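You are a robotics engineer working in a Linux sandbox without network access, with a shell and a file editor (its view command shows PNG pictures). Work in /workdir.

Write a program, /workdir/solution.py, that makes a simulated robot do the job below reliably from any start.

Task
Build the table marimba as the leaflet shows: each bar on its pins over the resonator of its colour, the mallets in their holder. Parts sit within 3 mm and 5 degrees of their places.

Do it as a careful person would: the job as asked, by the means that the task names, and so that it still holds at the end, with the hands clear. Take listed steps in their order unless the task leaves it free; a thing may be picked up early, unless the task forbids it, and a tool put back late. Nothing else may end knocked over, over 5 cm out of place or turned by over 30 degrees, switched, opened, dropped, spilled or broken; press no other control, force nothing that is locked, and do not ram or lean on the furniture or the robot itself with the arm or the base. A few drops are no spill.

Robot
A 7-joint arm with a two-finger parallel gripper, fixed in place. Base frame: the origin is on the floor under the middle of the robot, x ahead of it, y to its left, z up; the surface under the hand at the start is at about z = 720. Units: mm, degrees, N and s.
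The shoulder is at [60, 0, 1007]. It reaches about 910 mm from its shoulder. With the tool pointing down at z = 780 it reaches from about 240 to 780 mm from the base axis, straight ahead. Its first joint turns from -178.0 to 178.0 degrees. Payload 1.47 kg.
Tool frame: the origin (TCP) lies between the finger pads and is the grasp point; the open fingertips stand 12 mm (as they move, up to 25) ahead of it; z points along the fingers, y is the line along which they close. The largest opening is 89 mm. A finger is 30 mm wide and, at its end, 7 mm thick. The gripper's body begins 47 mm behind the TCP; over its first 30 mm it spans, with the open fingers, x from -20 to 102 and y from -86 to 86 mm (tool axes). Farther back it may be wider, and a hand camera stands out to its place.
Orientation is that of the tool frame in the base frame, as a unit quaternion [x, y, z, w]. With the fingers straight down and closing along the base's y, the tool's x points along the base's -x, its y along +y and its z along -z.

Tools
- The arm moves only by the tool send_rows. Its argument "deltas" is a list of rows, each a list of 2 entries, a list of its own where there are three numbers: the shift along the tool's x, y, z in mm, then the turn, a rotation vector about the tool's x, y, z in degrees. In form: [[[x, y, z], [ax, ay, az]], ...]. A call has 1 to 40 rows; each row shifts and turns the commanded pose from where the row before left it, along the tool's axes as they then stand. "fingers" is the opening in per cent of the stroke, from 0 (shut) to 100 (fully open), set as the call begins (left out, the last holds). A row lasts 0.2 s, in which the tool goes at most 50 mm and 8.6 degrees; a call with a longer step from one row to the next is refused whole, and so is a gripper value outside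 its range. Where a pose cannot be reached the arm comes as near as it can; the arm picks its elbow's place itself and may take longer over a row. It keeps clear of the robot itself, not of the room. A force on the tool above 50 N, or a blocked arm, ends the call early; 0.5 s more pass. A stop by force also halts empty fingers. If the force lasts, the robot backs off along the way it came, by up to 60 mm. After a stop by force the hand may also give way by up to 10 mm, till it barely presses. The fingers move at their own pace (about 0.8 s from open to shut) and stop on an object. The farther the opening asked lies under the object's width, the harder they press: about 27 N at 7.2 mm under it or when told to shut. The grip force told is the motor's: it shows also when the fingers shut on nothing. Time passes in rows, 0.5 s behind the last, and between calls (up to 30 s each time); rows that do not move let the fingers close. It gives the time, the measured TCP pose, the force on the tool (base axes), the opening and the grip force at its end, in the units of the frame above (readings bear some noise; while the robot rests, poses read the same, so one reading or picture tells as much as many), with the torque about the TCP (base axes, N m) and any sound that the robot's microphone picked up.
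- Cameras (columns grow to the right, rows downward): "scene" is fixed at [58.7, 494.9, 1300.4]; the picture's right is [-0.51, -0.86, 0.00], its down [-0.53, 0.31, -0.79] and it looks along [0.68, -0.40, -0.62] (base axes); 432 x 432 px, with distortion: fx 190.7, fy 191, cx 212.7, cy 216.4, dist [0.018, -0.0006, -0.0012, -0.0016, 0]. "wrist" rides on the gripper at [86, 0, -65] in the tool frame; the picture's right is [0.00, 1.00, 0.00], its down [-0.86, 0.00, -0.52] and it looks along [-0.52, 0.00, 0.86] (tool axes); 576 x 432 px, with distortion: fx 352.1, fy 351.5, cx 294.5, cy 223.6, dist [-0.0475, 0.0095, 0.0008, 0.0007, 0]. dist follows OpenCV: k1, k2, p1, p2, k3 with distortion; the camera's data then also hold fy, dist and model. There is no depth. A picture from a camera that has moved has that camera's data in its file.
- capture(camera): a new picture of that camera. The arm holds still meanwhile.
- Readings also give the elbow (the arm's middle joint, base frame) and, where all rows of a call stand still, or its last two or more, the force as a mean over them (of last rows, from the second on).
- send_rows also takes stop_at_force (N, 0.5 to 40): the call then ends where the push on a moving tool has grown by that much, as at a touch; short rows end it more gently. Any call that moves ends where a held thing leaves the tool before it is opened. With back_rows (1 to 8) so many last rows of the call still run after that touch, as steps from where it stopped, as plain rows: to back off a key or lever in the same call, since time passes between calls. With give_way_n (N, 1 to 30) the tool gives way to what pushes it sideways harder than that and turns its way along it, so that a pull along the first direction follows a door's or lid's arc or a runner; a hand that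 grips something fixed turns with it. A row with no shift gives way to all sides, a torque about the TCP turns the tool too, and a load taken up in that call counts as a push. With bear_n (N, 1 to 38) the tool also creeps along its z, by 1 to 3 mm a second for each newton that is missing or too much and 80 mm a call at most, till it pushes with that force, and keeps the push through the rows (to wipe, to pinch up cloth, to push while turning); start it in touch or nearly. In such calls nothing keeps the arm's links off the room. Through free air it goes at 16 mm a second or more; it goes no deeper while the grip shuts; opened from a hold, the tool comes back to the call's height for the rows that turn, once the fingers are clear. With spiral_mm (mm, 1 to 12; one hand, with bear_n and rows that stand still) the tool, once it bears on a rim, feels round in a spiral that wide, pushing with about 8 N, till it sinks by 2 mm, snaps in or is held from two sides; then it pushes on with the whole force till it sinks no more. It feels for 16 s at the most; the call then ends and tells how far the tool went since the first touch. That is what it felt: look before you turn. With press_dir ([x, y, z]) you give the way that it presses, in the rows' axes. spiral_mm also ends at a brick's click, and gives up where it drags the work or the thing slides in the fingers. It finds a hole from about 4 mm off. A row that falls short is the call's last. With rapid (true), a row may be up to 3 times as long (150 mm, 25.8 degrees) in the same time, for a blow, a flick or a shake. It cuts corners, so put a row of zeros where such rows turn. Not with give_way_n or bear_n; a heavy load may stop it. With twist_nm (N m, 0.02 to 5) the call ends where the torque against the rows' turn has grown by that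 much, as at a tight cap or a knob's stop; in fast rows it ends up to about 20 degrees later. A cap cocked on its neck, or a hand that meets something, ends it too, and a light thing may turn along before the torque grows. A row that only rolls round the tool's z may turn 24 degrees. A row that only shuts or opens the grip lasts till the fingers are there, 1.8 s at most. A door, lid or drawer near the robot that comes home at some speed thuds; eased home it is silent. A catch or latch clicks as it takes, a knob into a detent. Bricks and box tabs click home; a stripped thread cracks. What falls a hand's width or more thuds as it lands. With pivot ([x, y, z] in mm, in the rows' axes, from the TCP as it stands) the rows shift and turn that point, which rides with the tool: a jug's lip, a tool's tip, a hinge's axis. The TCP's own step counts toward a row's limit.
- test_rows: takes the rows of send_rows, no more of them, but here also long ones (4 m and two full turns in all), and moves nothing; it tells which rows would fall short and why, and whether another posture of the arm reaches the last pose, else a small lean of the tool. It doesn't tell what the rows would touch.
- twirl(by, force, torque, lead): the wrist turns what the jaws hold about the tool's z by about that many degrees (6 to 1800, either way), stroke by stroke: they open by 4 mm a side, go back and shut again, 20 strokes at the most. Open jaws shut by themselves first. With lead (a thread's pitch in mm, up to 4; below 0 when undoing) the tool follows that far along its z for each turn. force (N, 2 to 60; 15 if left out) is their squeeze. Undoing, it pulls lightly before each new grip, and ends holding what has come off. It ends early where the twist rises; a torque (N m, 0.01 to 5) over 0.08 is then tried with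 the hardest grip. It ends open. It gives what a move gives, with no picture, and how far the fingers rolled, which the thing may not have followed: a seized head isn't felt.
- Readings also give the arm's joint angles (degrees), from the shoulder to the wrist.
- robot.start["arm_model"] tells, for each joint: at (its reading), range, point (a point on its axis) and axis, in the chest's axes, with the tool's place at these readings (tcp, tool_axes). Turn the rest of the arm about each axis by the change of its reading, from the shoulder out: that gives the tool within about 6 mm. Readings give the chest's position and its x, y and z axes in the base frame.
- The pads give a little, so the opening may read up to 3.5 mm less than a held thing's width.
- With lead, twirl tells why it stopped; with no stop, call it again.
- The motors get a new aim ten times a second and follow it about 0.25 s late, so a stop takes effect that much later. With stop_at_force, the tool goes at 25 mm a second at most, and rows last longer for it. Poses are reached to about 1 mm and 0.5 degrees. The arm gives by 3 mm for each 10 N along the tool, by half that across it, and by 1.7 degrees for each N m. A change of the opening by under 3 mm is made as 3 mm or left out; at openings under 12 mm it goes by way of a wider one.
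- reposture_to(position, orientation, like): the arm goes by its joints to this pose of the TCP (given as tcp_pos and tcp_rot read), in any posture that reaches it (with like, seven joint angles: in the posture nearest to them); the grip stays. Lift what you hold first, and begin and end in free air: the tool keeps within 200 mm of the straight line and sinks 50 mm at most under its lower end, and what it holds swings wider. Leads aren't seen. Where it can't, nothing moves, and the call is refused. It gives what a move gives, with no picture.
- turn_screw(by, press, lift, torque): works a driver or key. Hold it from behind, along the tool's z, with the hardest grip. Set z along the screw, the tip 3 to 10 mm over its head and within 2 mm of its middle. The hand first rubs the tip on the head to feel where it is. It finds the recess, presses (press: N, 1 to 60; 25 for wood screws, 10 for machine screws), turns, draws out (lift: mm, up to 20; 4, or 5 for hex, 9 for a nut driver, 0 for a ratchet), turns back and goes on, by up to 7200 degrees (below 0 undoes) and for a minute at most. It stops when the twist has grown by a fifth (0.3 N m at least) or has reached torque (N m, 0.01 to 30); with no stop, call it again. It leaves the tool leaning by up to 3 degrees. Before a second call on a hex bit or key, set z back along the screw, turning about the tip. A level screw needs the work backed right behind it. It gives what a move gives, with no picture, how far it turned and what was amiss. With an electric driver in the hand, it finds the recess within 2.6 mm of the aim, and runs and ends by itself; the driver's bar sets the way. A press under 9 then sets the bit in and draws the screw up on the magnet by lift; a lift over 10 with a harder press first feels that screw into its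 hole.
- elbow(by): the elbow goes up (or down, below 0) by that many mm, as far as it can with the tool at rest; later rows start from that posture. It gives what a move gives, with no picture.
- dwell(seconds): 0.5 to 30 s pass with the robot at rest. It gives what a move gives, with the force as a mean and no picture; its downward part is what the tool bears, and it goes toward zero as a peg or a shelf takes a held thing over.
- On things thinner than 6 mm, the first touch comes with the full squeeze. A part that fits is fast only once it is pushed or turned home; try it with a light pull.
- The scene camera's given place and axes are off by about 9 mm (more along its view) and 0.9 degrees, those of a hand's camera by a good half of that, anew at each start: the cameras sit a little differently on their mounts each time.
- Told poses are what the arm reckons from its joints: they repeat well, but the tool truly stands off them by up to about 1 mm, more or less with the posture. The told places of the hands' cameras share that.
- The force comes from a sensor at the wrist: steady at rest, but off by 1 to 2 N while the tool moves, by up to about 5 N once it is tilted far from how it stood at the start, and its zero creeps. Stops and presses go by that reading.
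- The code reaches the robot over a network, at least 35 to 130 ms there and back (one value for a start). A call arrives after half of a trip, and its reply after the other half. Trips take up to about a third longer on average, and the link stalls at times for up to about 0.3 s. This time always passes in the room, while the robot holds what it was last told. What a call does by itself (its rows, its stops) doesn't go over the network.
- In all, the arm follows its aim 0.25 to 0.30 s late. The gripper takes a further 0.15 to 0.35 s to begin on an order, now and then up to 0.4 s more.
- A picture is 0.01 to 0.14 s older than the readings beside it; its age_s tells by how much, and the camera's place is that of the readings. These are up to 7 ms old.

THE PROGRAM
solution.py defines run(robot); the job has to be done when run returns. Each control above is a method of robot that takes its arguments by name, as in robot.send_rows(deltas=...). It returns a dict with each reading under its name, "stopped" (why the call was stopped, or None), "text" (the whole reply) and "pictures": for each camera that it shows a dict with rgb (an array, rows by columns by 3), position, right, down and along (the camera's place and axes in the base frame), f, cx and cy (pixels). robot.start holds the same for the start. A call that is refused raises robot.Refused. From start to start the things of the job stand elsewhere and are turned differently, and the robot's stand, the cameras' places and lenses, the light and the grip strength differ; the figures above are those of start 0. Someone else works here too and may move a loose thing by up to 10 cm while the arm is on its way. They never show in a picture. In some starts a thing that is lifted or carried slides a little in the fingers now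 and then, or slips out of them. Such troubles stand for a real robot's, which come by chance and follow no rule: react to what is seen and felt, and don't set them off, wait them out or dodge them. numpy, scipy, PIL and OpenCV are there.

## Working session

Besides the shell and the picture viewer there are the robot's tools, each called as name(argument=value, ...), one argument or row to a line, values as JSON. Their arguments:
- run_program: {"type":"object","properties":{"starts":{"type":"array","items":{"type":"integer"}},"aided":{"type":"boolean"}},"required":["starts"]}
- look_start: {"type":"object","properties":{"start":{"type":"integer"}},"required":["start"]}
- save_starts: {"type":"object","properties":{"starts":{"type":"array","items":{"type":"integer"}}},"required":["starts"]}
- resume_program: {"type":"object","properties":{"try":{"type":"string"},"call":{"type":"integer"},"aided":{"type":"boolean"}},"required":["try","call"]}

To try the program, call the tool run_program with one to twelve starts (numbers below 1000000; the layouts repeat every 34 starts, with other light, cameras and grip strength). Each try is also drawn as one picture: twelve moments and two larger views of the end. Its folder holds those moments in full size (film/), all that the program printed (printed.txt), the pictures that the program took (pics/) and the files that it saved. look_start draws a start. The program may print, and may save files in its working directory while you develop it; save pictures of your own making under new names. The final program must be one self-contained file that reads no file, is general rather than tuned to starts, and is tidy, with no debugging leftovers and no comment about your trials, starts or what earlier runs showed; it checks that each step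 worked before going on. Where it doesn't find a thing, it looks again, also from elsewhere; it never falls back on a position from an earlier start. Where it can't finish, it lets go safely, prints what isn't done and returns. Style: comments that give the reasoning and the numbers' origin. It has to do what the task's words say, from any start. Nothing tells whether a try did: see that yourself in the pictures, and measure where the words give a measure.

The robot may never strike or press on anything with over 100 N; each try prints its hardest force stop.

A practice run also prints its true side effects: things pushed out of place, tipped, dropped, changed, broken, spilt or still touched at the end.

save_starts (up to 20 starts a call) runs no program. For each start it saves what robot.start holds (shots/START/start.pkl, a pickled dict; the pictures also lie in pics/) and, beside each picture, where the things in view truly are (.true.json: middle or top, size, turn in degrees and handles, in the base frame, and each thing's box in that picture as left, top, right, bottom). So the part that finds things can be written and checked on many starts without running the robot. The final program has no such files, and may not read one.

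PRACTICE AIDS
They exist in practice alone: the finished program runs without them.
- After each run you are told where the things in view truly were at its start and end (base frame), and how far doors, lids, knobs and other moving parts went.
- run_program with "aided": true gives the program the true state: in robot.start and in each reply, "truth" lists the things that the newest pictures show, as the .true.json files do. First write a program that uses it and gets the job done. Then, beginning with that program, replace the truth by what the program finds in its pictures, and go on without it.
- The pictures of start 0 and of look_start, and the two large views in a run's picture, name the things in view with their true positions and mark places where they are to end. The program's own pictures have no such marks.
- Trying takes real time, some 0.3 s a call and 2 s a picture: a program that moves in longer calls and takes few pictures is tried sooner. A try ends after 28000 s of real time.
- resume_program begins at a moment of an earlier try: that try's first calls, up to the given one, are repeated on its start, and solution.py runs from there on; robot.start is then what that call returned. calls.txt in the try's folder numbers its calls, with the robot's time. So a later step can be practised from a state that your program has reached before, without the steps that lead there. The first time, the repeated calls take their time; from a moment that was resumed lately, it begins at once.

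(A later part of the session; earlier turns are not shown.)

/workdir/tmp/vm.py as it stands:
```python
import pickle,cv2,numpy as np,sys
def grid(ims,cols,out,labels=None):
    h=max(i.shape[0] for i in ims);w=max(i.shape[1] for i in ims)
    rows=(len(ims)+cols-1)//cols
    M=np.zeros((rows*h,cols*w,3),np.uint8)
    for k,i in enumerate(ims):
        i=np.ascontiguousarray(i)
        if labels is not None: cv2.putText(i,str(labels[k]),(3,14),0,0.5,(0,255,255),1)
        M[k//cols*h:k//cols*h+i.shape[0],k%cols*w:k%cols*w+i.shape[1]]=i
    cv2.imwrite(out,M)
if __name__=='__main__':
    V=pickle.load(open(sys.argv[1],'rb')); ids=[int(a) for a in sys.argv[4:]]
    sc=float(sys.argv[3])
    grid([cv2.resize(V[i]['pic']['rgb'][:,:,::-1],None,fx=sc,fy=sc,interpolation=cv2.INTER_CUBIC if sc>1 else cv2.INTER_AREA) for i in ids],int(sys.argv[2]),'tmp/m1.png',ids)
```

```bash
cd /workdir; cat src/a_geometry.py src/b_shapes.py
```

```text
"""Builds the table marimba: resonators, front panel, pin rails, bars, mallets, in the leaflet's order.

Every part is a known solid. Colour says roughly where it is; fitting its edges to the wrist camera's
pictures says where it is to a few tenths of a millimetre, on the table, in the fingers and in its place.
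Grips are chosen by trying the hand's shape against everything seen. Parts are lowered by feel.
Units are mm, degrees and N. A pose is a 4 x 4 matrix in the base frame unless said otherwise.
"""
import itertools

import cv2
import numpy as np
from scipy.spatial.transform import Rotation

# ---------------------------------------------------------------------------------------------- geometry

X, Y, Z = np.eye(3)


def rot(vector):
    """The rotation matrix of a rotation vector in degrees."""
    return cv2.Rodrigues(np.radians(np.asarray(vector, float)))[0]


def rot_vector(matrix):
    return Rotation.from_matrix(matrix).as_rotvec(degrees=True)


def pose(place=(0, 0, 0), axes=np.eye(3)):
    matrix = np.eye(4)
    matrix[:3, :3], matrix[:3, 3] = axes, place
    return matrix


def turn(vector):
    return pose(axes=rot(vector))


def inverse(matrix):
    return pose(-matrix[:3, :3].T @ matrix[:3, 3], matrix[:3, :3].T)


def apply(matrix, points):
    """Carries points (n, 3) by one pose, or by each of a stack of poses."""
    return np.asarray(points, float) @ np.swapaxes(matrix[..., :3, :3], -1, -2) + (
        matrix[..., None, :3, 3] if matrix.ndim > 2 else matrix[:3, 3])


def nudge(matrix, shift, vector=(0, 0, 0)):
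    """The pose shifted, and turned about its own origin, along the base's axes."""
    return pose(matrix[:3, 3] + shift, rot(vector) @ matrix[:3, :3])


def difference(start, end):
    """The shift and the turn, along the base's axes, that nudge start into end."""
    return end[:3, 3] - start[:3, 3], rot_vector(end[:3, :3] @ start[:3, :3].T)


def apart(one, other):
    return tuple(np.linalg.norm(part) for part in difference(one, other))


def unit(vectors):
    return vectors / (np.linalg.norm(vectors, axis=-1, keepdims=True) + 1e-12)


def angle(one, other):
    return np.degrees(np.arccos(np.clip(unit(one) @ unit(other), -1, 1)))


class Boxes:
    """A set of oriented boxes: what hides things from the camera and what the hand may hit."""

    def __init__(self, middle, axes, half):
        self.middle, self.axes, self.half = middle, axes, half

    @staticmethod
    def of(spans):
        """From rows of (x0, x1, y0, y1, z0, z1)."""
        spans = np.array(spans, float).reshape(-1, 3, 2)
        return Boxes(spans.mean(2), np.tile(np.eye(3), (len(spans), 1, 1)), np.ptp(spans, axis=2) / 2)

    @staticmethod
    def join(sets):
        sets = [Boxes.of([])] + list(sets)
        return Boxes(*(np.concatenate([getattr(s, field) for s in sets]) for field in ("middle", "axes", "half")))

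    def at(self, matrix):
        return Boxes(apply(matrix, self.middle), matrix[:3, :3] @ self.axes, self.half)

    def pick(self, which):
        return Boxes(self.middle[which], self.axes[which], self.half[which])

    def grown(self, by):
        return Boxes(self.middle, self.axes, self.half + by)

    def hide(self, eye, points):
        """Which points lie behind a box. Boxes are shrunk a little so that none hides its own surface."""
        if not len(points):
            return np.zeros(0, bool)
        rays = points - eye
        way = unit(rays.mean(0))
        to_box = self.middle - eye
        spread = np.arccos(np.clip(unit(rays) @ way, -1, 1)).max()
        size = np.arcsin(np.minimum(np.linalg.norm(self.half, axis=1) / np.linalg.norm(to_box, axis=1), 1))
        near = self.pick((np.arccos(np.clip(unit(to_box) @ way, -1, 1)) < spread + size) | (size > 1.5))
        origin = np.einsum("mi,mij->mj", eye - near.middle, near.axes)[:, None]
        along = rays @ near.axes + 1e-9
        half = near.half[:, None] - 0.3
        one, other = (-half - origin) / along, (half - origin) / along
        enter, leave = np.minimum(one, other).max(2), np.maximum(one, other).min(2)
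        return ((enter < leave) & (enter < 1) & (leave > 0)).any(0)

    def gaps(self, others, poses, far=25.0):
        """For this set carried to each of the poses, the least gap to the others (below 0: overlap).

        The gap is the widest one along the 15 separating axes of two boxes, so it never overstates.
        """
        poses = np.asarray(poses).reshape(-1, 4, 4)
        least = np.full(len(poses), far)
        middle = apply(poses, self.middle)
        radius = np.linalg.norm(self.half, axis=1)
        if not len(poses) or not len(others.middle):
            return least
        span = np.einsum("mij,mj->mi", abs(others.axes), others.half) + radius.max() + far
        others = others.pick(((others.middle + span > middle.min((0, 1))) &
                              (others.middle - span < middle.max((0, 1)))).all(1))
        local = np.einsum("nkmi,mij->nkmj", middle[:, :, None] - others.middle, others.axes)
        outside = np.linalg.norm(np.maximum(abs(local) - others.half, 0), axis=3)
        n, k, m = np.nonzero(outside < radius[:, None] + far)
        t, a, b = local[n, k, m], others.half[m], self.half[k]
        r = np.swapaxes(others.axes[m], 1, 2) @ poses[n, :3, :3] @ self.axes[k]
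        size = abs(r)
        gap = np.maximum((abs(t) - a - np.einsum("nij,nj->ni", size, b)).max(1),
                         (abs(np.einsum("ni,nij->nj", t, r)) - b - np.einsum("ni,nij->nj", a, size)).max(1))
        for i, j in itertools.product(range(3), repeat=2):
            i1, i2, j1, j2 = (i + 1) % 3, (i + 2) % 3, (j + 1) % 3, (j + 2) % 3
            length = np.hypot(r[:, i1, j], r[:, i2, j])
            cross = (abs(t[:, i2] * r[:, i1, j] - t[:, i1] * r[:, i2, j])
                     - a[:, i1] * size[:, i2, j] - a[:, i2] * size[:, i1, j]
                     - b[:, j1] * size[:, i, j2] - b[:, j2] * size[:, i, j1])
            gap = np.where(length > 0.01, np.maximum(gap, cross / np.maximum(length, 0.01)), gap)
        np.minimum.at(least, n, gap)
        return least


# ------------------------------------------------------------------------------------------------ shapes
# The kit's sizes are measured, by edge fits to pictures from many sides; they hold to about 0.2 mm.

COLOURS = ["red", "orange", "yellow", "green", "teal", "blue", "purple"]    # the leaflet's order, left to right
PAINTS = COLOURS + ["rosewood", "mahogany", "pale", "felt", "black", "grey", "paper"]


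class Shape:
    """A solid as the camera sees it (edges, painted spots) and as the hand meets it (boxes)."""

    def __init__(self, step):
        self.step = step        # spacing of the sample points on edges
        self.edges = []         # rows: point, tangent, the two faces' normals, 1 if it shows only as an outline
        self.spots = []         # rows: point, normal, index of the paint
        self.boxes = []

    def line(self, start, end, one=Z, other=Z, outline=False):
        start, end = np.array(start, float), np.array(end, float)
        count = max(1, round(np.linalg.norm(end - start) / self.step))
        for share in (np.arange(count) + 1) / (count + 1):
            self.edges.append(np.r_[start + share * (end - start), unit(end - start), one, other, outline])

    def loop(self, corners, normal=Z):
        for start, end in zip(corners, np.roll(corners, -1, 0)):
            self.line(start, end, normal, normal)

    def loft(self, rings, ends=(True, True), smooth=False):
        """The edges of a solid through rings of corners, given from the top down and anticlockwise."""
        rings = np.array(rings, float)
        ahead = np.roll(rings, -1, 1)
        sides = unit(np.cross(rings[1:] + ahead[1:] - rings[:-1] - ahead[:-1], (ahead - rings)[:-1]))
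        faces = [np.tile(Z, (rings.shape[1], 1)), *sides, np.tile(-Z, (rings.shape[1], 1))]
        for level, corner in np.ndindex(rings.shape[:2]):
            last = level == len(rings) - 1
            if (level or ends[0]) and (not last or ends[1]):
                self.line(rings[level, corner], ahead[level, corner],
                          faces[level][corner], faces[level + 1][corner], smooth)
            if not last:
                self.line(rings[level, corner], rings[level + 1, corner],
                          sides[level, corner], sides[level, corner - 1], smooth)

    def block(self, x0, x1, y0, y1, z0, z1, foot=True):
        self.boxes.append((x0, x1, y0, y1, z0, z1))
        self.loft([oblong(x0, x1, y0, y1, z1), oblong(x0, x1, y0, y1, z0)], (True, foot))

    def paint(self, name, xs, ys, zs, normal=Z):
        for point in itertools.product(xs, ys, zs):
            self.spots.append(np.r_[point, normal, PAINTS.index(name)])

    def paint_round(self, name, half, across, zs):
        """Spots on the four sides of a square tube."""
        for side in (1, -1):
            self.paint(name, [side * half], across, zs, side * X)
            self.paint(name, across, [side * half], zs, side * Y)

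    def done(self):
        self.edges, self.spots = np.array(self.edges), np.array(self.spots).reshape(-1, 7)
        self.boxes = Boxes.of(self.boxes)
        return self


def oblong(x0, x1, y0, y1, z):
    return np.array([(x0, y0, z), (x1, y0, z), (x1, y1, z), (x0, y1, z)], float)


def square(half, z, y=0):
    return oblong(-half, half, y - half, y + half, z)


def circle(radius, z, x=0, y=0, corners=12):
    way = np.arange(corners) * 2 * np.pi / corners
    return np.c_[x + radius * np.cos(way), y + radius * np.sin(way), np.full(corners, z)]


# The frame's origin is on the table, under its middle hole; x points away from the player and y to the left.
TABLE_Z = 720.0         # as the task says; the fit refines it
TRAY_TOP, RACK_TOP, WALL_TOP, DOWEL_TOP, SLOT_FLOOR, HOLDER_TOP = 9.0, 124.0, 130.0, 141.0, 78.0, 87.0
PITCH = 45.0            # of holes, pins and bars
SLOT_X = -66.0
RAIL_X, RAIL_SLOPE = 40.0, 0.06     # the rails lie at x = +-(40 + 0.06 y)
RAIL_HOLE = 172.3
HOLDER_X, HOLDER_Y = 24.0, -197.0


def frame_shape():
    shape = Shape(7)
    for side in (1, -1):
        inner, outer = side * 165.2, side * 178.8
        shape.boxes.append((-77.7, 77.7, *sorted((inner, outer)), 47, WALL_TOP))
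        shape.loft([oblong(-77.7, 77.7, *sorted((inner, outer)), z) for z in (WALL_TOP, 47)], (True, False))
        slot = [(SLOT_X + dx, y, WALL_TOP) for dx, y in ((-3.8, inner), (-3.8, side * 170), (3.8, side * 170),
                                                         (3.8, inner))]
        for start, end in zip(slot, slot[1:]):
            shape.line(start, end)
        for x in (1, -1):
            shape.boxes.append((*sorted((x * 50, x * 78)), *sorted((inner, outer)), TRAY_TOP, 47))
            dowel = x * (RAIL_X + RAIL_SLOPE * side * 172)
            shape.boxes.append((dowel - 3.5, dowel + 3.5, side * 172 - 3.5, side * 172 + 3.5, WALL_TOP, DOWEL_TOP))
            shape.line((x * 24.95, 0, RACK_TOP), (x * 24.95, inner, RACK_TOP), Z, x * X)
        shape.loop(circle(4.5, HOLDER_TOP, side * HOLDER_X, HOLDER_Y))
        shape.paint("mahogany", (-55, -15, 15, 70), [side * 172], [WALL_TOP])
        shape.paint("grey", (-30, 0), (side * 40, side * 90), [TRAY_TOP])
    for hole in range(-3, 4):
        shape.loop(square(13.6, RACK_TOP, hole * PITCH))
        shape.paint("mahogany", (-19, 19), [hole * PITCH], [RACK_TOP])
    shape.paint("mahogany", [0], np.arange(-2.5, 3) * PITCH, [RACK_TOP])
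    shape.boxes += [(-25, 25, -165, 165, RACK_TOP - 7, RACK_TOP), (55, 63, -165, 165, 81, 100)]
    shape.block(-39.8, 39.8, -208, -178.8, 52, HOLDER_TOP)
    return shape.done()


def tray_boxes():
    """The table and the kit's tray, which holds the frame in corner blocks, about the frame's origin."""
    spans = [(-330, 480, -700, 700, -60, 0), (-230, 110, -450, 440, -10, TRAY_TOP),
             (-7, 37, 218, 427, 0, 39), (-7, 37, -392, -238, 0, 39), (-70, 30, -443, -417, 0, 39)]     # stands
    for x in (-88, -173):
        spans += [(x - 4, x + 4, 217, 425, 0, 16), (x - 4, x + 4, -394, -238, 0, 16)]    # ribs under the bars
    for x, y in itertools.product((1, -1), repeat=2):
        spans.append((*sorted((x * 64, x * 86)), *sorted((y * 164, y * 187)), 0, 19))    # corner blocks
        spans.append((*sorted((-124 + x * 3.5, -124 + x * 10)), y * 125 - 16, y * 125 + 6, 0, 24))  # panel's clips
    return Boxes.of(spans)


COLLAR = 12.0


def resonator_shape(colour):
    """A square tube with a blunt point; the origin is in the middle of the collar's top."""
    length = 105 - 8 * COLOURS.index(colour)
    shape = Shape(4.5)
    shape.loft([square(16, 0), square(16, -COLLAR)])
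    shape.loft([square(13, -COLLAR), square(13, 20 - length), square(4, -length)], (False, True))
    shape.loop(square(10, 0))
    shape.boxes = [(-16, 16, -16, 16, -COLLAR, 0), (-13, 13, -13, 13, 20 - length, -COLLAR),
                   (-8, 8, -8, 8, 8 - length, 20 - length), (-4, 4, -4, 4, -length, 8 - length)]
    shape.paint(colour, (-13, 13), (-13, 0, 13), [0])
    shape.paint(colour, [0], (-13, 13), [0])
    shape.paint_round(colour, 16, (-11, 0, 11), [-6])
    shape.paint_round("pale", 13, (-6, 6), np.linspace(-22, 22 - length, 3))
    shape.length = length
    return shape.done()


def bar_shape(colour):
    """Lies along x; the origin is its middle."""
    rank = COLOURS.index(colour)
    half, hole = 85.6 - 4.82 * rank, RAIL_X + RAIL_SLOPE * PITCH * (3 - rank)
    shape = Shape(6)
    shape.block(-half, half, -13.9, 13.9, -6, 6)
    for end, side in itertools.product((1, -1), repeat=2):
        shape.loop(circle(3.55, side * 6, end * hole, corners=10), side * Z)
        shape.line((end * 12.5, -14, side * 6), (end * 12.5, 14, side * 6), side * Z, side * Z)
        shape.paint(colour, [end * 7], (-8, 0, 8), [side * 6], side * Z)
        shape.paint(colour, [end * 7], [side * 14], [0], side * Y)
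        shape.paint("rosewood", (end * 21, end * (half - 7)), (-8, 8), [side * 6], side * Z)
        shape.paint("rosewood", (end * 21, end * (half - 7)), [side * 14], [0], side * Y)
    shape.length = 2 * half
    return shape.done()


PIN = 19.0      # how far a pin stands out of its rail


def rail_shape():
    """Lies along x; the origin is the middle of the wood."""
    shape = Shape(8)
    shape.block(-184, 184, -7.1, 7.1, -7, 7)
    shape.loop(oblong(-151, 151, -3.7, 3.7, 7))
    for end in (1, -1):
        shape.loop(circle(4.2, 7, end * RAIL_HOLE))
        shape.paint("pale", (end * 160, end * 180), [0], [7])
        shape.paint("pale", np.arange(-160, 161, 40), [end * 7], [0], end * Y)
    for x in np.arange(-3, 4) * PITCH * RAIL_HOLE / 172:
        shape.loft([circle(2, z, x, corners=8) for z in (7 + PIN - 3, 8)], (False, False), smooth=True)
        shape.boxes.append((x - 2, x + 2, -2, 2, 7, 7 + PIN))
    shape.paint("felt", np.r_[np.arange(-3, 3) * PITCH + 15, np.arange(-3, 3) * PITCH + 30], [0], [7])
    shape.length = 368
    return shape.done()


def panel_shape():
    """Stands along x on its long edge; the origin is its middle. Both faces bear the same inlay."""
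    shape = Shape(8)
    shape.block(-168.9, 168.9, -3.05, 3.05, -24, 24)
    for side in (1, -1):
        shape.paint("pale", np.linspace(-160, 160, 12), [0], [side * 24], side * Z)
    shape.length = 338
    return shape.done()


def mallet_shape():
    """A 7 mm stick under a barrel-shaped head; the origin is the head's middle."""
    shape = Shape(9)
    shape.loft([circle(radius, z, corners=16) for radius, z in
                ((9, 12), (11.4, 7), (12, 0), (11.4, -7), (9, -12))], smooth=True)
    shape.loft([circle(3.5, z, corners=16) for z in (-12, -147)], (False, True), smooth=True)
    shape.boxes = [(-8, 8, -8, 8, -12, 12), (-2.4, 2.4, -2.4, 2.4, -147, -12)]
    shape.paint("black", (-5, 5), (-5, 5), [12])
    shape.paint_round("black", 11.5, [0], (-4, 4))
    shape.paint_round("pale", 3.5, [0], np.linspace(-30, -110, 4))
    shape.length = 159
    return shape.done()


def leaflet_shape():
    """An A3 sheet on a stand; the origin is the middle of its lower edge and z runs up the sheet."""
    shape = Shape(12)
    shape.loop(np.array([(0, -210, 0), (0, 210, 0), (0, 210, 297), (0, -210, 297)]), -X)
    shape.paint("paper", [0], np.linspace(-200, 200, 15), (4, 75), -X)
    shape.paint("paper", [0], (-206, 206), np.linspace(20, 200, 6), -X)
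    shape.boxes = [(0, 60, -212, 212, -5, 300)]
    return shape.done()


LEAFLET_LEAN = 28.5


def fingertip(opening):
    """How far the fingertips stand ahead of the TCP: they ride on 55 mm links, from 12 mm when open to 25."""
    return np.sqrt(55 ** 2 - (opening / 2 - 9.04) ** 2) - 29.64


def finger_boxes(opening):
    """Each finger is a 7 mm plate with a narrower backing, a knuckle and a link (tool frame)."""
    tip, spans = fingertip(opening), []
    for side in (1, -1):
        for half, inner, outer, front, back in ((16, 0, 7, 2.5, 38), (13, 0, 7, 0, 2.5), (9, 7, 12.5, 10.5, 42),
                                                (14, 0, 21, 38, 58), (8, 10, 33, 48, 62), (8, 10, 43, 60, 90)):
            spans.append((-half, half, *sorted((side * (opening / 2 + inner), side * (opening / 2 + outer))),
                          tip - back, tip - front))
    return Boxes.of(spans)


# The palm, the wrist, the box on the palm's back and the camera on its bracket, which slants by 31 degrees.
PALM = Boxes.join([Boxes.of([(-30, 30, -57, 57, -90, -47), (-39, 39, -55, 55, -170, -90),
                             (-50, 50, -58, 58, -310, -170), (-62, -30, -19, 19, -128, -84)]),
                   Boxes.of([(-16, 16, -17, 17, -42, -8), (-78, -16, -8, 8, -37, -22)]).at(
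                       pose((86.25, 0, -64.65), rot(-31.12 * Y)))])


def hand_boxes(opening):
    return Boxes.join([finger_boxes(opening), PALM])
```

```bash
cd /workdir; cat src/c_seeing.py; cat tmp/t3.py; cat tmp/common.py; cat tmp/kin.py
```

```text
# ------------------------------------------------------------------------------------------------ seeing

# The wrist camera's told place on the tool, as in the task; its axes are right, down and along.
MOUNT = pose((86.25, 0, -64.65), np.c_[(0, 1, 0), (-0.8561, 0, -0.5168), (-0.5168, 0, 0.8561)])

# Per paint: hue in degrees, its tolerance, the range of saturation and the range of brightness.
TINTS = {"red": (0, 9, 0.40, 1, 0.25, 1), "orange": (29, 7, 0.55, 1, 0.45, 1), "yellow": (53, 7, 0.40, 1, 0.35, 1),
         "green": (115, 25, 0.25, 1, 0.12, 1), "teal": (178, 16, 0.28, 1, 0.15, 1),
         "blue": (228, 16, 0.28, 1, 0.15, 1), "purple": (282, 22, 0.25, 1, 0.12, 1),
         "rosewood": (6, 14, 0.2, 0.9, 0.05, 0.75), "mahogany": (20, 7, 0.35, 0.85, 0.15, 1),
         "pale": (38, 11, 0.2, 0.8, 0.2, 1), "felt": (358, 14, 0.35, 1, 0.2, 1), "black": (0, 360, 0, 1, 0, 0.3),
         "grey": (0, 360, 0, 0.18, 0.25, 1), "paper": (0, 360, 0, 0.15, 0.55, 1)}


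class Picture:
    """A picture of the wrist camera. mount_error is the camera's true pose in its told one."""

    def __init__(self, data, opening, mount_error):
        self.rgb = np.asarray(data["rgb"], np.float32)
        self.focal = np.array([data["f"], data.get("fy", data["f"])])
        self.centre = np.array([data["cx"], data["cy"]])
        self.dist = np.array(data.get("dist", np.zeros(5)), float)
        self.size = np.array(self.rgb.shape[1::-1])
        axes = Rotation.from_matrix(np.c_[data["right"], data["down"], data["along"]]).as_matrix()
        self.told = pose(data["position"], axes)
        self.tool = self.told @ inverse(MOUNT)
        self.camera = self.told @ mount_error
        self.fingers = finger_boxes(opening).grown(0.8).at(self.tool)
        self._paints = self._slopes = None

    @property
    def eye(self):
        return self.camera[:3, 3]

    def project(self, points):
        """Pixels of points, and which of them lie in the picture."""
        local = (points - self.eye) @ self.camera[:3, :3]
        depth = np.maximum(local[..., 2], 1)
        x, y = local[..., 0] / depth, local[..., 1] / depth
        k1, k2, p1, p2, k3 = self.dist
        r2 = np.minimum(x * x + y * y, 2)
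        gain = 1 + r2 * (k1 + r2 * (k2 + r2 * k3))
        pixels = np.stack([x * gain + 2 * p1 * x * y + p2 * (r2 + 2 * x * x),
                           y * gain + 2 * p2 * x * y + p1 * (r2 + 2 * y * y)], -1) * self.focal + self.centre
        return pixels, (local[..., 2] > 20) & (pixels > 3).all(-1) & (pixels < self.size - 4).all(-1)

    def rays(self, pixels):
        matrix = np.array([[self.focal[0], 0, self.centre[0]], [0, self.focal[1], self.centre[1]], [0, 0, 1]])
        flat = cv2.undistortPoints(np.asarray(pixels, float).reshape(-1, 1, 2), matrix, self.dist)[:, 0]
        return unit(np.c_[flat, np.ones(len(flat))] @ self.camera[:3, :3].T)

    def sees(self, points, boxes):
        return self.project(points)[1] & ~Boxes.join([boxes, self.fingers]).hide(self.eye, points)

    @property
    def paints(self):
        """Per paint, a map of how well each pixel agrees with it, from 0 to 1."""
        if self._paints is None:
            hue, saturation, value = cv2.split(cv2.cvtColor(cv2.GaussianBlur(self.rgb / 255, (0, 0), 0.8),
                                                            cv2.COLOR_RGB2HSV))
            maps = []
            for name in PAINTS:
                middle, width, s0, s1, v0, v1 = TINTS[name]
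                off = np.maximum(abs((hue - middle + 180) % 360 - 180) - width, 0) / 4
                off += (np.maximum(s0 - saturation, 0) + np.maximum(saturation - s1, 0)) / 0.1
                off += (np.maximum(v0 - value, 0) + np.maximum(value - v1, 0)) / 0.1
                maps.append(np.exp(-off * off).astype(np.float16))
            self._paints = np.array(maps)
        return self._paints

    @property
    def slopes(self):
        """Per direction (8 of them), a map of how much the colour steps that way within about 3 pixels."""
        if self._slopes is None:
            soft = cv2.GaussianBlur(self.rgb, (0, 0), 1.0)
            across, down = (cv2.Sobel(soft, cv2.CV_32F, *order, scale=1 / 8) for order in ((1, 0), (0, 1)))
            xx, xy, yy = ((one * other).sum(2) for one, other in ((across, across), (across, down), (down, down)))
            strength = np.minimum(np.sqrt(xx + yy) / 16, 1)
            way = np.arctan2(2 * xy, xx - yy) / 2
            self._slopes = np.array([cv2.GaussianBlur(cv2.dilate(strength * np.cos(way - np.pi * k / 8) ** 8,
                                                                 np.ones((3, 3))), (0, 0), 1.5)
                                     for k in range(8)], np.float16)
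        return self._slopes

    def edge_points(self, edges, at, boxes):
        """Of a shape's edge samples, those in sight: their index, pixel and normal in the picture."""
        points = apply(at, edges[:, :3])
        view = unit(self.eye - points) @ at[:3, :3]
        one, other = (view * edges[:, 6:9]).sum(1), (view * edges[:, 9:12]).sum(1)
        # A face seen nearly edge on puts two edges on one pixel row, so only its outline counts.
        outline = one * other < 0
        sharp = (np.maximum(one, other) > 0.1) & (np.minimum(abs(one), abs(other)) > 0.06)
        index = np.nonzero(np.where(edges[:, 12] > 0, outline, sharp))[0]
        index = index[self.sees(points[index], boxes)]
        pixels = self.project(points[index])[0]
        tangents = unit(self.project(points[index] + edges[index, 3:6] @ at[:3, :3].T)[0] - pixels)
        return index, pixels, tangents[:, ::-1] * (1, -1)

    def find_edges(self, pixels, normals, reach):
        """Along each normal, the offset to the best colour step within reach pixels (nan if there is none)."""
        if not len(pixels):
            return np.zeros(0)
        steps = np.arange(-reach - 1, reach + 1.01, 0.5)
        line = pixels[:, None] + steps[:, None] * normals[:, None]
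        aside = normals[:, None, ::-1] * (1, -1)
        profile = sum(cv2.remap(self.rgb, (line + k * aside).astype(np.float32), None, cv2.INTER_CUBIC,
                                borderMode=cv2.BORDER_REPLICATE) for k in (-1, 0, 1)) / 3
        # Steps are taken relative to the brightness, so that edges in shade count as well.
        slope = np.linalg.norm(profile[:, 2:] - profile[:, :-2], axis=2)
        contrast = slope[:, 1:-1] / (0.35 + profile[:, 2:-2].max(2) / 255)
        peak = (slope[:, 1:-1] >= slope[:, 2:]) & (slope[:, 1:-1] >= slope[:, :-2]) & (contrast > 9)
        merit = peak * np.minimum(contrast, 40) * np.exp(-(steps[2:-2] / reach) ** 2)
        rows, best = np.arange(len(pixels)), merit.argmax(1)
        before, top, after = (slope[rows, best + k] for k in range(3))
        offset = steps[best + 2] + 0.25 * (before - after) / np.minimum(before - 2 * top + after, -1e-6)
        return np.where(merit.max(1) > 0, offset, np.nan)

    def measure(self, shape, at, boxes, reach):
        """Edge samples found in the picture: their places, how far off each is (pixels), and how that
        changes as the point moves (pixels per mm, base axes)."""
        index, pixels, normals = self.edge_points(shape.edges, at, boxes)
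        offset = self.find_edges(pixels, normals, reach)
        found = np.isfinite(offset)
        points = apply(at, shape.edges[index[found], :3])
        local = (points - self.eye) @ self.camera[:3, :3]
        scaled = normals[found] * self.focal / local[:, 2:]
        change = np.c_[scaled, -(scaled * local[:, :2]).sum(1) / local[:, 2]] @ self.camera[:3, :3].T
        return points, offset[found], change


def pose_rows(points, change, origin, axes=np.eye(3)):
    """How edge offsets change with a shift (mm) and a turn (degrees) about origin, both along axes."""
    return np.c_[change @ axes, np.radians(np.cross(points - origin, change)) @ axes]


def robust_step(rows, offsets, reach, stiffness, pull):
    """A Gauss-Newton step that heeds outliers little; a prior of that stiffness pulls it towards pull."""
    step = np.zeros(rows.shape[1])
    for scale in (0.7, 0.4, 0.25):
        weight = 1 / (1 + ((offsets - rows @ step) / (scale * reach)) ** 2)
        step = np.linalg.solve(rows.T @ (rows * weight[:, None]) + np.diag(stiffness),
                               rows.T @ (weight * offsets) + stiffness * pull)
    return step


LOOSE = (8, 8, 8, 10, 10, 10)               # how far a pose may stray from its guess: mm along, degrees about
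LEVEL = (8, 8, 2, 0.05, 0.05, 5)            # the same for a thing that stands on the table
FINE = (3, 2, 2)                            # search widths in pixels, one per round, from a good guess
WIDE = (7, 6, 4, 4, 3, 2, 2)


def fit(shape, guess, pictures, boxes, reaches=WIDE, play=LOOSE, axes=np.eye(3)):
    """Moves a shape till its edges lie on those of the pictures."""
    at = guess
    for reach in reaches:
        hiding = Boxes.join([boxes, shape.boxes.at(at)])
        points, offsets, change = (np.concatenate(part) for part in
                                   zip(*(picture.measure(shape, at, hiding, reach) for picture in pictures)))
        pull = (np.array(difference(at, guess)) @ axes).ravel()
        step = robust_step(pose_rows(points, change, at[:3, 3], axes), offsets, reach,
                           1 / np.square(play, dtype=float), pull)
        at = nudge(at, axes @ step[:3], axes @ step[3:])
    return at


class Match:
    """How well pictures bear out a shape at a pose: shares of its edges and paints that are found."""

    def __init__(self, shape, at, pictures, boxes, within=1.0):
        hiding = Boxes.join([boxes, shape.boxes.at(at)])
        hits, agreement, names = [], [], []
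        points = apply(at, shape.spots[:, :3])
        for picture in pictures:
            _, pixels, normals = picture.edge_points(shape.edges, at, hiding)
            hits.append(np.nan_to_num(abs(picture.find_edges(pixels, normals, 2)), nan=9) < within)
            facing = ((unit(picture.eye - points) @ at[:3, :3]) * shape.spots[:, 3:6]).sum(1) > 0.25
            index = np.nonzero(facing & picture.sees(points, hiding))[0]
            column, row = np.rint(picture.project(points[index])[0]).astype(int).T
            names.append(shape.spots[index, 6].astype(int))
            agreement.append(picture.paints[names[-1], row, column].astype(float))
        hits, agreement, names = (np.concatenate(part) for part in (hits, agreement, names))
        self.count = len(hits)
        self.edges = hits.sum() / (len(hits) + 4)
        self.paint = min([agreement[names == name].mean() for name in set(names) if (names == name).sum() > 2],
                         default=0.5)
        self.score = self.edges + 0.4 * self.paint


def rough_scores(shape, poses, pictures, boxes, samples=70):
    """A quick and forgiving Match for many poses at once. Poses near each other share what hides them."""
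    edges = shape.edges[shape.edges[:, 12] == 0]
    edges = edges[np.linspace(0, len(edges) - 1, min(samples, len(edges))).astype(int)]
    sums = np.zeros((4, len(poses)))
    for picture in pictures:
        eyes = np.einsum("ni,nij->nj", picture.eye - poses[:, :3, 3], poses[:, :3, :3])[:, None]
        clear = clear_map(picture, boxes, poses[:, :3, 3].mean(0))

        def look(points, facing):
            pixels, inside = picture.project(apply(poses, points))
            column, row = np.moveaxis(np.rint(pixels * inside[..., None]).astype(int), -1, 0)
            return pixels, row, column, facing & inside & clear[row, column]

        view = unit(eyes - edges[:, :3])
        pixels, row, column, seen = look(edges[:, :3], np.maximum((view * edges[:, 6:9]).sum(2),
                                                                 (view * edges[:, 9:12]).sum(2)) > 0.1)
        tangent = picture.project(apply(poses, edges[:, :3] + edges[:, 3:6]))[0] - pixels
        way = np.rint(np.arctan2(tangent[..., 0], -tangent[..., 1]) * 8 / np.pi).astype(int) % 8
        sums[:2] += (picture.slopes[way, row, column] * seen).sum(1, dtype=float), seen.sum(1)
        spots = shape.spots
        _, row, column, seen = look(spots[:, :3], (unit(eyes - spots[:, :3]) * spots[:, 3:6]).sum(2) > 0.25)
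        sums[2:] += (picture.paints[spots[:, 6].astype(int), row, column] * seen).sum(1, dtype=float), seen.sum(1)
    return sums[0] / (sums[1] + 8) + sums[2] / (sums[3] + 4)


def clear_map(picture, boxes, near):
    """The pixels through which the camera sees down to 35 mm above a point, worked out on an 8 pixel grid."""
    columns, rows = np.meshgrid(*(np.arange(4, size, 8) for size in picture.size))
    rays = picture.rays(np.c_[columns.ravel(), rows.ravel()])
    ends = picture.eye + rays * ((near[2] + 35 - picture.eye[2]) / np.minimum(rays[:, 2:], -0.1))
    clear = ~Boxes.join([boxes, picture.fingers]).hide(picture.eye, ends).reshape(columns.shape)
    return cv2.resize(clear.astype(np.uint8), tuple(picture.size), interpolation=cv2.INTER_NEAREST) > 0


def calibrate(shape, at, pictures, mount_error):
    """Fits the frame's pose and the camera's seat on its mount together, to pictures from several sides.

    Each told camera pose may be off by itself too, by about 0.2 mm and 0.05 degrees. The mount is off by
    about 5 mm and half a degree, as the task says.
    """
    count = len(pictures)
    own = np.zeros((count, 6))
    play = np.r_[20, 20, 5, 0.05, 0.05, 5, 8, 8, 8, 1, 1, 1, np.tile([0.2] * 3 + [0.05] * 3, count)]
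    for reach in (9, 8, 6, 5, 4, 3, 2, 2):
        rows, offsets = [], []
        for k, picture in enumerate(pictures):
            picture.camera = picture.told @ pose(own[k, :3], rot(own[k, 3:])) @ mount_error
            points, offset, change = picture.measure(shape, at, shape.boxes.at(at), reach)
            row = np.zeros((len(points), len(play)))
            row[:, :6] = pose_rows(points, change, at[:3, 3])
            row[:, 6:12] = row[:, 12 + 6 * k:18 + 6 * k] = -pose_rows(points, change, picture.eye,
                                                                      picture.camera[:3, :3])
            rows.append(row)
            offsets.append(offset)
        pull = -np.r_[0, 0, at[2, 3] - TABLE_Z, rot_vector(at[:3, :3])[:2], 0,
                      mount_error[:3, 3], rot_vector(mount_error[:3, :3]), own.ravel()]
        step = robust_step(np.vstack(rows), np.concatenate(offsets), reach, 1 / play ** 2, pull)
        at = nudge(at, step[:3], step[3:6])
        mount_error = mount_error @ pose(step[6:9], rot(step[9:12]))
        own += step[12:].reshape(-1, 6)
    return at, mount_error


from common import *
S=frame_shape()
for f in sorted(glob.glob('runs/007*/views.pkl')):
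    D=pickle.load(open(f,'rb'));P=[Picture(v['pic'],88.7,np.eye(4)) for v in D['views']]
    t=time.time()
    T,E=calibrate(S,pose(D['F']+[0,0,720]),P,np.eye(4))
    T2,E2=calibrate(S,T,[P[i] for i in(0,1,3,-3,-1)],np.eye(4))
    for p in P:p.camera=p.told@E
    m=Match(S,T,P,Boxes.of([]))
    print(f[5:16],T[:3,3]-D['F'],rot_vector(T[:3,:3]),E[:3,3],rot_vector(E[:3,:3]),'sub',E2[:3,3]-E[:3,3],round(m.edges,2),round(m.paint,2),round(time.time()-t,1))
    pickle.dump((T,E),open(f.replace('views','cal'),'wb'))
import sys,pickle,glob,time,os
sys.path.insert(0,'/workdir');sys.path.insert(0,'/workdir/tmp')
from marimba import *
from vm import grid
np.set_printoptions(precision=2,suppress=True,linewidth=200)
def draw(pic,items,sc=2,crop=None):
    im=cv2.resize(pic.rgb[:,:,::-1].astype(np.uint8),None,fx=sc,fy=sc,interpolation=cv2.INTER_CUBIC)
    B=Boxes.join([s.boxes.at(T) for s,T in items])
    for s,T in items:
        i,px,n=pic.edge_points(s.edges,T,B);t=n[:,::-1]*(1,-1)
        for a,b in zip(px-t,px+t):
            cv2.line(im,tuple((((a+.5)*sc-.5)*16).astype(int)),tuple((((b+.5)*sc-.5)*16).astype(int)),(255,0,255),1,cv2.LINE_AA,4)
    if crop is not None:
        c=pic.project(crop[0][None])[0][0]*sc;h=crop[1]
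        im=cv2.getRectSubPix(im,(2*h,2*h),(float(c[0]),float(c[1])))
    return im
import numpy as np, cv2
from scipy.spatial.transform import Rotation as Rot
def rotv(v):
    return cv2.Rodrigues(np.asarray(v,float))[0]
def rx(a): return rotv([np.radians(a),0,0])
def ry(a): return rotv([0,np.radians(a),0])
def rz(a): return rotv([0,0,np.radians(a)])
def pose(R,p):
    T=np.eye(4);T[:3,:3]=R;T[:3,3]=p;return T
def logr(R): return Rot.from_matrix(R).as_rotvec()
DOWN=np.diag([1.,-1,-1])
class Kin:
    def __init__(s,start):
        m=start['arm_model']; c=np.array(start['chest position'])
        s.at=np.array(m['at']); s.lim=np.array(m['range']); s.pt=np.array(m['point'])+c
        s.ax=np.array(m['axis']); s.ax/=np.linalg.norm(s.ax,axis=1)[:,None]
        s.T0=pose(Rot.from_matrix(np.array(m['tool_axes']).T).as_matrix(),np.array(m['tcp'])+c)
    def fk(s,q):
        R=np.eye(3);p=np.zeros(3);P=[];A=[]
        for a,o,d in zip(s.ax,s.pt,np.radians(q-s.at)):
            P.append(R@o+p);A.append(R@a)
            Q=rotv(a*d); p=p+R@(o-Q@o); R=R@Q
        return pose(R,p)@s.T0,np.array(P),np.array(A)
    def ik(s,T,q0=None):
        if q0 is None:
            w=T[:3,3]-200*T[:3,2]
            az=np.degrees(np.arctan2(w[1]-s.pt[0,1],w[0]-s.pt[0,0]))
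            q=np.array([az,10,0,100,0,80,0.])
            C=s.fk(q)[0]; D=C[:3,:3].T@T[:3,:3]
            q[6]=np.degrees(np.arctan2(D[1,0]-D[0,1],D[0,0]+D[1,1]))
        else: q=np.array(q0,float)
        for it in range(60):
            C,P,A=s.fk(q)
            e=np.r_[T[:3,3]-C[:3,3],300*logr(T[:3,:3]@C[:3,:3].T)]
            if np.linalg.norm(e)<0.5: 
                q[6]=(q[6]+180)%360-180
                return q
            J=np.vstack([np.cross(A,C[:3,3]-P).T,300*A.T]); J[:,2]=0
            d=np.degrees(J.T@np.linalg.solve(J@J.T+100*np.eye(6),e))
            q+=d*min(1,25/np.abs(d).max())
        return None
```

View /workdir/start0/pics/000_scene.png

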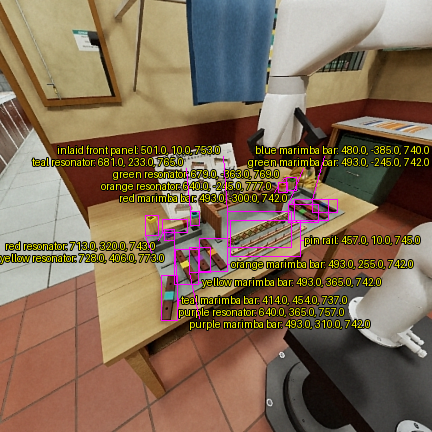

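View /workdir/start0/pics/000_wrist.png

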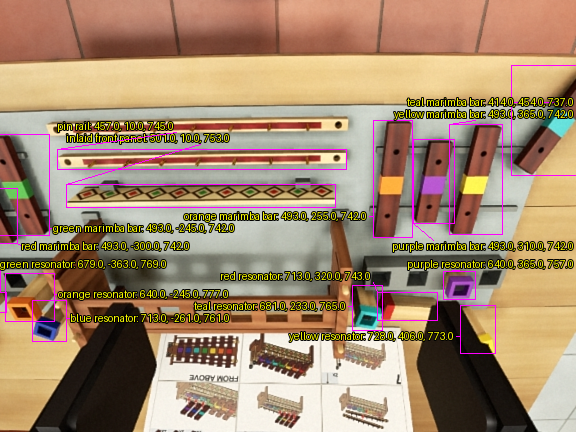

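```bash
cd /workdir; cat tmp/tab2.py; python tmp/tab2.py | head -120; cat solution.py
```

```text
import json,pickle,numpy as np
R={}
for s in range(34):
    T={}
    for c in('scene','wrist'):
        for t in json.load(open(f'shots/{s}/pics/000_{c}.true.json'))['things']:
            T[t['name']]=t
    p=np.array(T['inlaid front panel']['centre'])*[1,1,0]
    for n,t in T.items():
        R.setdefault(n,[]).append((s,tuple(int(v) for v in np.array(t['centre'])-p),int(t['yaw']),t['tilt']))
        R.setdefault(n+' size',set()).add(tuple(t['size']))
for n in sorted(R):
    if n.endswith('size'): print(n,R[n]); continue
    G={}
    for s,c,y,t in R[n]: G.setdefault((c,y,t),[]).append(s)
    print(n, ' '.join(f"{v if len(v)<3 else 'x%d'%len(v)}{k[0][0]},{k[0][1]},{k[0][2]}/{k[1]}/{k[2]}" for k,v in G.items()))
blue marimba bar [0]-21,-395,740/-96/15 x14-8,-365,742/-90/0 [3]32,-379,742/83/0 [4]-35,-399,735/141/0 [5]-98,-366,736/79/8 [6]-43,-399,739/-37/17 [9]-78,-389,735/-123/0 [10]-25,-368,742/-98/0 [11]-24,-393,740/39/6 [13]-96,-367,736/-99/8 [14]-74,-393,735/60/0 [15]-56,-370,742/82/8 [17]-44,-401,740/-118/21 [18]-36,-398,741/-133/5 [20]26,-358,742/89/6 [24]-40,-385,741/81/6 [25]-79,-396,735/65/0 [29]-29,-392,740/67/5 [30]209,-344,735/-169/0 [31]-23,-370,742/-71/0 [32]-98,-374,736/-109/8
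blue marimba bar size {(28.0, 124.0, 12.0)}
blue resonator [0]212,-271,761/-30/0 [1]205,-253,761/70/0 [2]213,-372,761/-153/0 x9139,-310,761/-90/0 [4]208,-303,761/6/0 [5]182,-335,761/-109/0 [8]190,-398,761/167/0 [9]198,-270,761/-152/0 [10]192,-310,761/-23/0 [11]190,-397,761/71/0 [12]204,-360,761/82/0 [15]215,-315,761/-161/0 [16]85,-374,761/81/0 [17]207,-257,761/-140/0 [18]204,-372,761/36/0 [20]192,-296,761/133/0 [22]200,-273,761/35/0 [23]187,-378,761/-90/0 [24]203,-292,761/171/0 [25]202,-276,761/-156/0 [26]93,-371,761/88/0 [27]183,-335,761/-179/0 [29]200,-329,761/137/0 [31]196,-290,761/100/0 [32]211,-286,761/3/0
blue resonator size {(32.0, 32.0, 65.0)}
green marimba bar x33-8,-255,742/-90/0 [23]27,-261,742/-95/5
green marimba bar size {(28.0, 143.0, 12.0)}
green resonator [0]178,-373,769/180/0 [1]88,-371,769/-22/0 x6139,-365,769/-90/0 [4]214,-383,769/-20/0 [5]91,-359,769/101/0 [6]217,-393,769/49/0 [7]214,-365,769/-35/0 [8]213,-288,769/-110/0 [9]21,-393,769/-22/0 [10]84,-371,769/-137/0 [11]210,-241,769/-162/0 [12]190,-296,769/113/0 [13]49,-360,769/-83/0 [15]68,-372,769/162/0 [16]205,-387,769/-119/0 [17]85,-375,769/61/0 [18]207,-306,769/150/0 [19]202,-287,769/68/0 [20]176,-375,769/1/0 [21]194,-316,769/-9/0 [24]98,-314,769/149/0 [26]212,-334,769/143/0 [27]98,-375,769/43/0 [28]191,-372,769/-46/0 [29]76,-366,769/-151/0 [30]-103,-371,769/81/0 [31]200,-362,769/-70/0 [32]183,-390,769/-169/0 [33]198,-341,769/89/0
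green resonator size {(32.0, 32.0, 81.0)}
inlaid front panel x340,0,753/-90/0
inlaid front panel size {(338.0, 6.0, 48.0)}
marimba mallet [14, 33]139,-425,808/-90/0
marimba mallet size {(24.0, 24.0, 159.0)}
orange marimba bar x25-8,245,742/-90/0 [6]9,231,742/-75/0 [7]-69,243,740/88/8 [11]-124,345,730/177/20 [15]15,218,741/-89/26 [19]-21,232,742/104/0 [20]15,235,742/-80/0 [24]-57,258,742/60/8 [29]-77,234,739/92/8 [32]-8,233,742/100/0
orange marimba bar size {(28.0, 162.0, 12.0)}
orange resonator x9139,-255,777/-90/0 [1]202,-317,777/167/0 [2]200,-264,777/63/0 [3]205,-350,777/-161/0 [5]192,-274,777/162/0 [6]192,-263,777/-171/0 [7]205,-283,777/63/0 [8]95,-247,777/-82/0 [9]100,-248,777/0/0 [10]205,-385,777/-59/0 [11]190,-302,777/-57/0 [13]205,-360,777/-70/0 [15]210,-257,777/-179/0 [16]195,-309,777/-177/0 [17]193,-313,777/83/0 [18]189,-241,777/-5/0 [21]187,-243,777/-155/0 [22]216,-333,777/105/0 [23]203,-328,777/59/0 [26]202,-277,777/-104/0 [27]191,-260,777/-129/0 [28]205,-297,777/-42/0 [29]191,-251,777/-17/0 [30]-7,-396,777/-31/0 [32]-120,-254,768/-117/0
orange resonator size {(32.0, 32.0, 97.0)}
pin rail x32-44,0,745/-90/0 [5]-120,-42,736/90/0 [14]-86,0,745/-90/0
pin rail size {(368.0, 14.0, 33.0)}
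purple marimba bar x21-8,300,742/-90/0 [1]-3,318,742/-87/0 [4]2,363,742/109/0 [8]29,329,742/41/8 [11]-34,304,740/36/7 [15]-69,301,740/101/8 [17]43,308,742/-96/7 [19]-14,321,742/116/0 [20]-123,321,726/-179/0 [24]108,469,726/83/0 [25]-6,329,742/-120/0 [26]-56,307,742/-89/8 [27]-59,335,742/-110/8 [31]-66,304,741/91/8
purple marimba bar size {(28.0, 114.0, 12.0)}
purple resonator x12139,355,757/-90/0 [1]215,439,757/41/0 [2]210,441,757/-157/0 [3]228,377,757/83/0 [4]217,389,757/-17/0 [5]219,391,757/43/0 [7]207,443,757/179/0 [9]223,434,757/142/0 [11]223,415,757/111/0 [13]192,411,757/-112/0 [15]204,393,757/133/0 [16]204,438,757/-143/0 [17]188,436,757/-21/0 [18]227,417,757/-81/0 [19]197,415,757/-111/0 [21]217,389,757/-171/0 [22]198,408,757/-66/0 [23]218,511,734/-109/84 [26]214,418,757/53/0 [28]192,436,757/140/0 [29]262,176,737/-94/71 [30]208,378,757/-164/0 [32]226,405,757/61/0
purple resonator size {(32.0, 32.0, 57.0)}
red marimba bar x33-8,-310,742/-90/0 [24]-22,-311,742/99/0
red marimba bar size {(28.0, 172.0, 12.0)}
red resonator [0]212,310,743/-8/88 [1]238,298,743/164/93 [2]235,293,742/75/96 [3]226,304,742/38/90 [4]230,317,743/-159/88 [5]222,286,742/76/90 x12139,300,781/-90/0 [8]203,237,746/-174/91 [9]210,280,743/20/88 [10]218,261,743/-165/88 [12]217,280,743/23/88 [13]222,293,742/117/90 [14]191,308,743/-170/88 [16]233,238,742/-129/84 [17]205,317,743/164/88 [19]239,245,741/135/95 [22]214,247,743/-52/88 [23]182,304,743/9/88 [24]211,312,743/-175/88 [27]156,199,748/1/93 [29]162,273,772/-56/86 [30]189,220,743/-45/88 [32]227,265,743/-105/86
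red resonator size {(32.0, 32.0, 105.0)}
teal marimba bar [0]-87,444,737/59/10 [1, 27]-8,410,742/-90/0 [2]92,479,731/-113/7 [3]-20,457,732/97/16 [4]-31,472,736/142/9 [5]-48,472,732/-128/7 [6]21,475,735/34/18 [7]-89,404,737/-92/8 [8]19,438,740/-111/22 [9]26,412,741/-78/5 [10]24,429,741/-111/5 [11]53,436,739/56/17 [12]-80,382,739/79/8 [13]9,458,737/-144/9 [14]-39,453,732/91/25 [15]-25,460,733/-144/7 [16]-87,452,736/48/9 [17]-40,477,732/-150/5 [18]41,461,736/134/17 [19]117,485,726/-100/0 [20]-23,462,736/155/12 [21]-13,470,735/-144/9 [22]-35,464,732/71/10 [23]-17,449,737/124/9 [24]-66,485,726/118/0 [25]-70,452,734/-5/7 [26]54,454,737/-20/14 [28]-38,470,731/74/9 [29]-79,467,736/-134/10 [30]-47,480,731/124/6 [31]4,437,740/-69/26 [32]80,461,733/-14/6 [33]0,481,731/-45/6
teal marimba bar size {(28.0, 133.0, 12.0)}
teal resonator [0]180,223,765/-103/0 [1]193,238,765/12/0 [2]211,229,765/55/0 [3]203,225,765/89/0 [4]225,226,765/121/0 [5]219,216,765/87/0 [6]202,261,765/-152/0 [7]206,220,765/-50/0 x9139,245,765/-90/0 [11]216,260,765/172/0 [13]203,233,765/-67/0 [15]183,233,765/33/0 [17]264,237,737/87/91 [18]215,246,765/-97/0 [20]199,278,765/177/0 [21]194,262,765/-70/0 [23]181,229,765/-13/0 [24]224,234,765/107/0 [25]232,305,765/-41/0 [26]202,261,765/36/0 [27]202,274,765/-7/0 [28]195,258,765/95/0 [29]198,235,765/-107/0 [30]190,318,765/-43/0 [31]208,246,765/-24/0
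teal resonator size {(32.0, 32.0, 73.0)}
yellow marimba bar x19-8,355,742/-90/0 [1]1,479,726/-84/0 [2]-81,394,738/-106/8 [3]91,454,734/5/6 [4]110,470,726/93/0 [6]-65,472,736/-170/8 [8]-101,364,735/4/0 [10]-105,420,735/-165/0 [11]32,216,740/-92/22 [12]6,476,726/94/0 [19]-60,416,741/-98/8 [20]8,317,742/-84/0 [25]40,484,726/-94/0 [27]-16,480,726/-101/0 [30]58,422,735/8/0 [32]-81,477,726/-61/0
yellow marimba bar size {(28.0, 152.0, 12.0)}
yellow resonator [0]227,396,773/-159/0 x12139,410,773/-90/0 [2]190,376,773/-118/0 [3]196,495,734/160/87 [4]231,442,773/-79/0 [5]135,495,734/-83/87 [6]186,383,773/176/0 [7]190,379,773/58/0 [8]225,427,773/161/0 [10]220,400,773/27/0 [11]186,501,734/168/87 [12]191,428,773/23/0 [14]206,443,773/-58/0 [15]138,456,764/-92/0 [18]205,493,734/-115/87 [20]197,428,773/-164/0 [21]202,514,734/-76/87 [24]231,416,773/-68/0 [25]203,383,773/148/0 [27]217,421,773/172/0 [29]202,439,773/-33/0 [31]211,385,773/54/0 [33]226,407,773/-31/0
yellow resonator size {(32.0, 32.0, 89.0)}
import numpy as np, cv2
from scipy.spatial.transform import Rotation as Rot
def rotv(v):
    return cv2.Rodrigues(np.asarray(v,float))[0]
def rx(a): return rotv([np.radians(a),0,0])
def ry(a): return rotv([0,np.radians(a),0])
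def rz(a): return rotv([0,0,np.radians(a)])
def pose(R,p):
    T=np.eye(4);T[:3,:3]=R;T[:3,3]=p;return T
def logr(R): return Rot.from_matrix(R).as_rotvec()
DOWN=np.diag([1.,-1,-1])
class Kin:
    def __init__(s,start):
        m=start['arm_model']; c=np.array(start['chest position'])
        s.at=np.array(m['at']); s.lim=np.array(m['range']); s.pt=np.array(m['point'])+c
        s.ax=np.array(m['axis']); s.ax/=np.linalg.norm(s.ax,axis=1)[:,None]
        s.T0=pose(Rot.from_matrix(np.array(m['tool_axes']).T).as_matrix(),np.array(m['tcp'])+c)
    def fk(s,q):
        R=np.eye(3);p=np.zeros(3);P=[];A=[]
        for a,o,d in zip(s.ax,s.pt,np.radians(q-s.at)):
            P.append(R@o+p);A.append(R@a)
            Q=rotv(a*d); p=p+R@(o-Q@o); R=R@Q
        return pose(R,p)@s.T0,np.array(P),np.array(A)
    def ik(s,T,q0=None):
        if q0 is None:
            w=T[:3,3]-200*T[:3,2]
            az=np.degrees(np.arctan2(w[1]-s.pt[0,1],w[0]-s.pt[0,0]))
            q=np.array([az,10,0,100,0,80,0.])
            C=s.fk(q)[0]; D=C[:3,:3].T@T[:3,:3]
            q[6]=np.degrees(np.arctan2(D[1,0]-D[0,1],D[0,0]+D[1,1]))
        else: q=np.array(q0,float)
        for it in range(60):
            C,P,A=s.fk(q)
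            e=np.r_[T[:3,3]-C[:3,3],300*logr(T[:3,:3]@C[:3,:3].T)]
            if np.linalg.norm(e)<0.5: 
                q[6]=(q[6]+180)%360-180
                return q
            J=np.vstack([np.cross(A,C[:3,3]-P).T,300*A.T]); J[:,2]=0
            d=np.degrees(J.T@np.linalg.solve(J@J.T+100*np.eye(6),e))
            q+=d*min(1,25/np.abs(d).max())
        return None
import pickle,time
np.set_printoptions(precision=2,suppress=True)
def run(robot):
    k=Kin(robot.start)
    C=pose(np.c_[[0,1,0],[-0.8561,0,-0.5168],[-0.5168,0,0.8561]],[86,0,-65])
    out=[];truth={}
    def view(cam,at,yaw):
        a=np.array(at,float)-cam;a/=np.linalg.norm(a);up=rz(yaw)[:,0];d=-(up-(up@a)*a);d/=np.linalg.norm(d)
        T=pose(np.c_[np.cross(d,a),d,a],cam)@np.linalg.inv(C)
        q=k.ik(T)
        if q is None or np.any(q<k.lim[:,0]+2) or np.any(q>k.lim[:,1]-2):
            print('no ik',at,yaw,q); return
        try: r=robot.reposture_to(position=T[:3,3].tolist(),orientation=Rot.from_matrix(T[:3,:3]).as_quat().tolist(),like=q.tolist())
        except robot.Refused as e:
            print('refused',at,yaw,e); return
        c=robot.capture(camera='wrist')
        out.append(dict(r={a:b for a,b in r.items() if a!='pictures'},pic=c['pictures']['wrist'],truth=c['truth']))
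    view(np.array([520,0,1270]),[520,0,720],0)
    tr=robot.start['truth']; tr=tr['things'] if isinstance(tr,dict) else tr
    P=[t for t in tr if 'panel' in t['name']][0]['centre']
    F=np.array([P[0]+124,P[1]+5,0])
    view(F+[-90,330,1160],F+[-70,350,740],0)
    view(F+[-10,430,1100],F+[-30,350,740],70)
    view(F+[-30,230,1090],F+[0,60,830],90)
    view(F+[-150,0,1110],F+[30,0,830],155)
    view(F+[-110,0,1130],F+[-150,0,740],0)
    view(F+[-30,-230,1090],F+[0,-60,830],-90)
    view(F+[-10,-410,1120],F+[-30,-340,740],-70)
    view(F+[-90,-320,1160],F+[-70,-340,740],0)
    pickle.dump(dict(F=F,views=out,start=robot.start),open('views.pkl','wb'))
```

```bash
cd /workdir; cat tmp/vm.py; cat > tmp/s1.py <<'E'
from common import *
s=sys.argv[1]
D=pickle.load(open(f'runs/007_start{s}/views.pkl','rb'))
ims=[v['pic']['rgb'][:,:,::-1] for v in D['views']]
rows=[]
while len(ims)%3: ims.append(np.zeros_like(ims[0]))
cv2.imwrite('tmp/o.png',np.vstack([np.hstack(ims[i:i+3]) for i in range(0,len(ims),3)]))
E
python tmp/s1.py 29
```

```text
import pickle,cv2,numpy as np,sys
def grid(ims,cols,out,labels=None):
    h=max(i.shape[0] for i in ims);w=max(i.shape[1] for i in ims)
    rows=(len(ims)+cols-1)//cols
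    M=np.zeros((rows*h,cols*w,3),np.uint8)
    for k,i in enumerate(ims):
        i=np.ascontiguousarray(i)
        if labels is not None: cv2.putText(i,str(labels[k]),(3,14),0,0.5,(0,255,255),1)
        M[k//cols*h:k//cols*h+i.shape[0],k%cols*w:k%cols*w+i.shape[1]]=i
    cv2.imwrite(out,M)
if __name__=='__main__':
    V=pickle.load(open(sys.argv[1],'rb')); ids=[int(a) for a in sys.argv[4:]]
    sc=float(sys.argv[3])
    grid([cv2.resize(V[i]['pic']['rgb'][:,:,::-1],None,fx=sc,fy=sc,interpolation=cv2.INTER_CUBIC if sc>1 else cv2.INTER_AREA) for i in ids],int(sys.argv[2]),'tmp/m1.png',ids)
```

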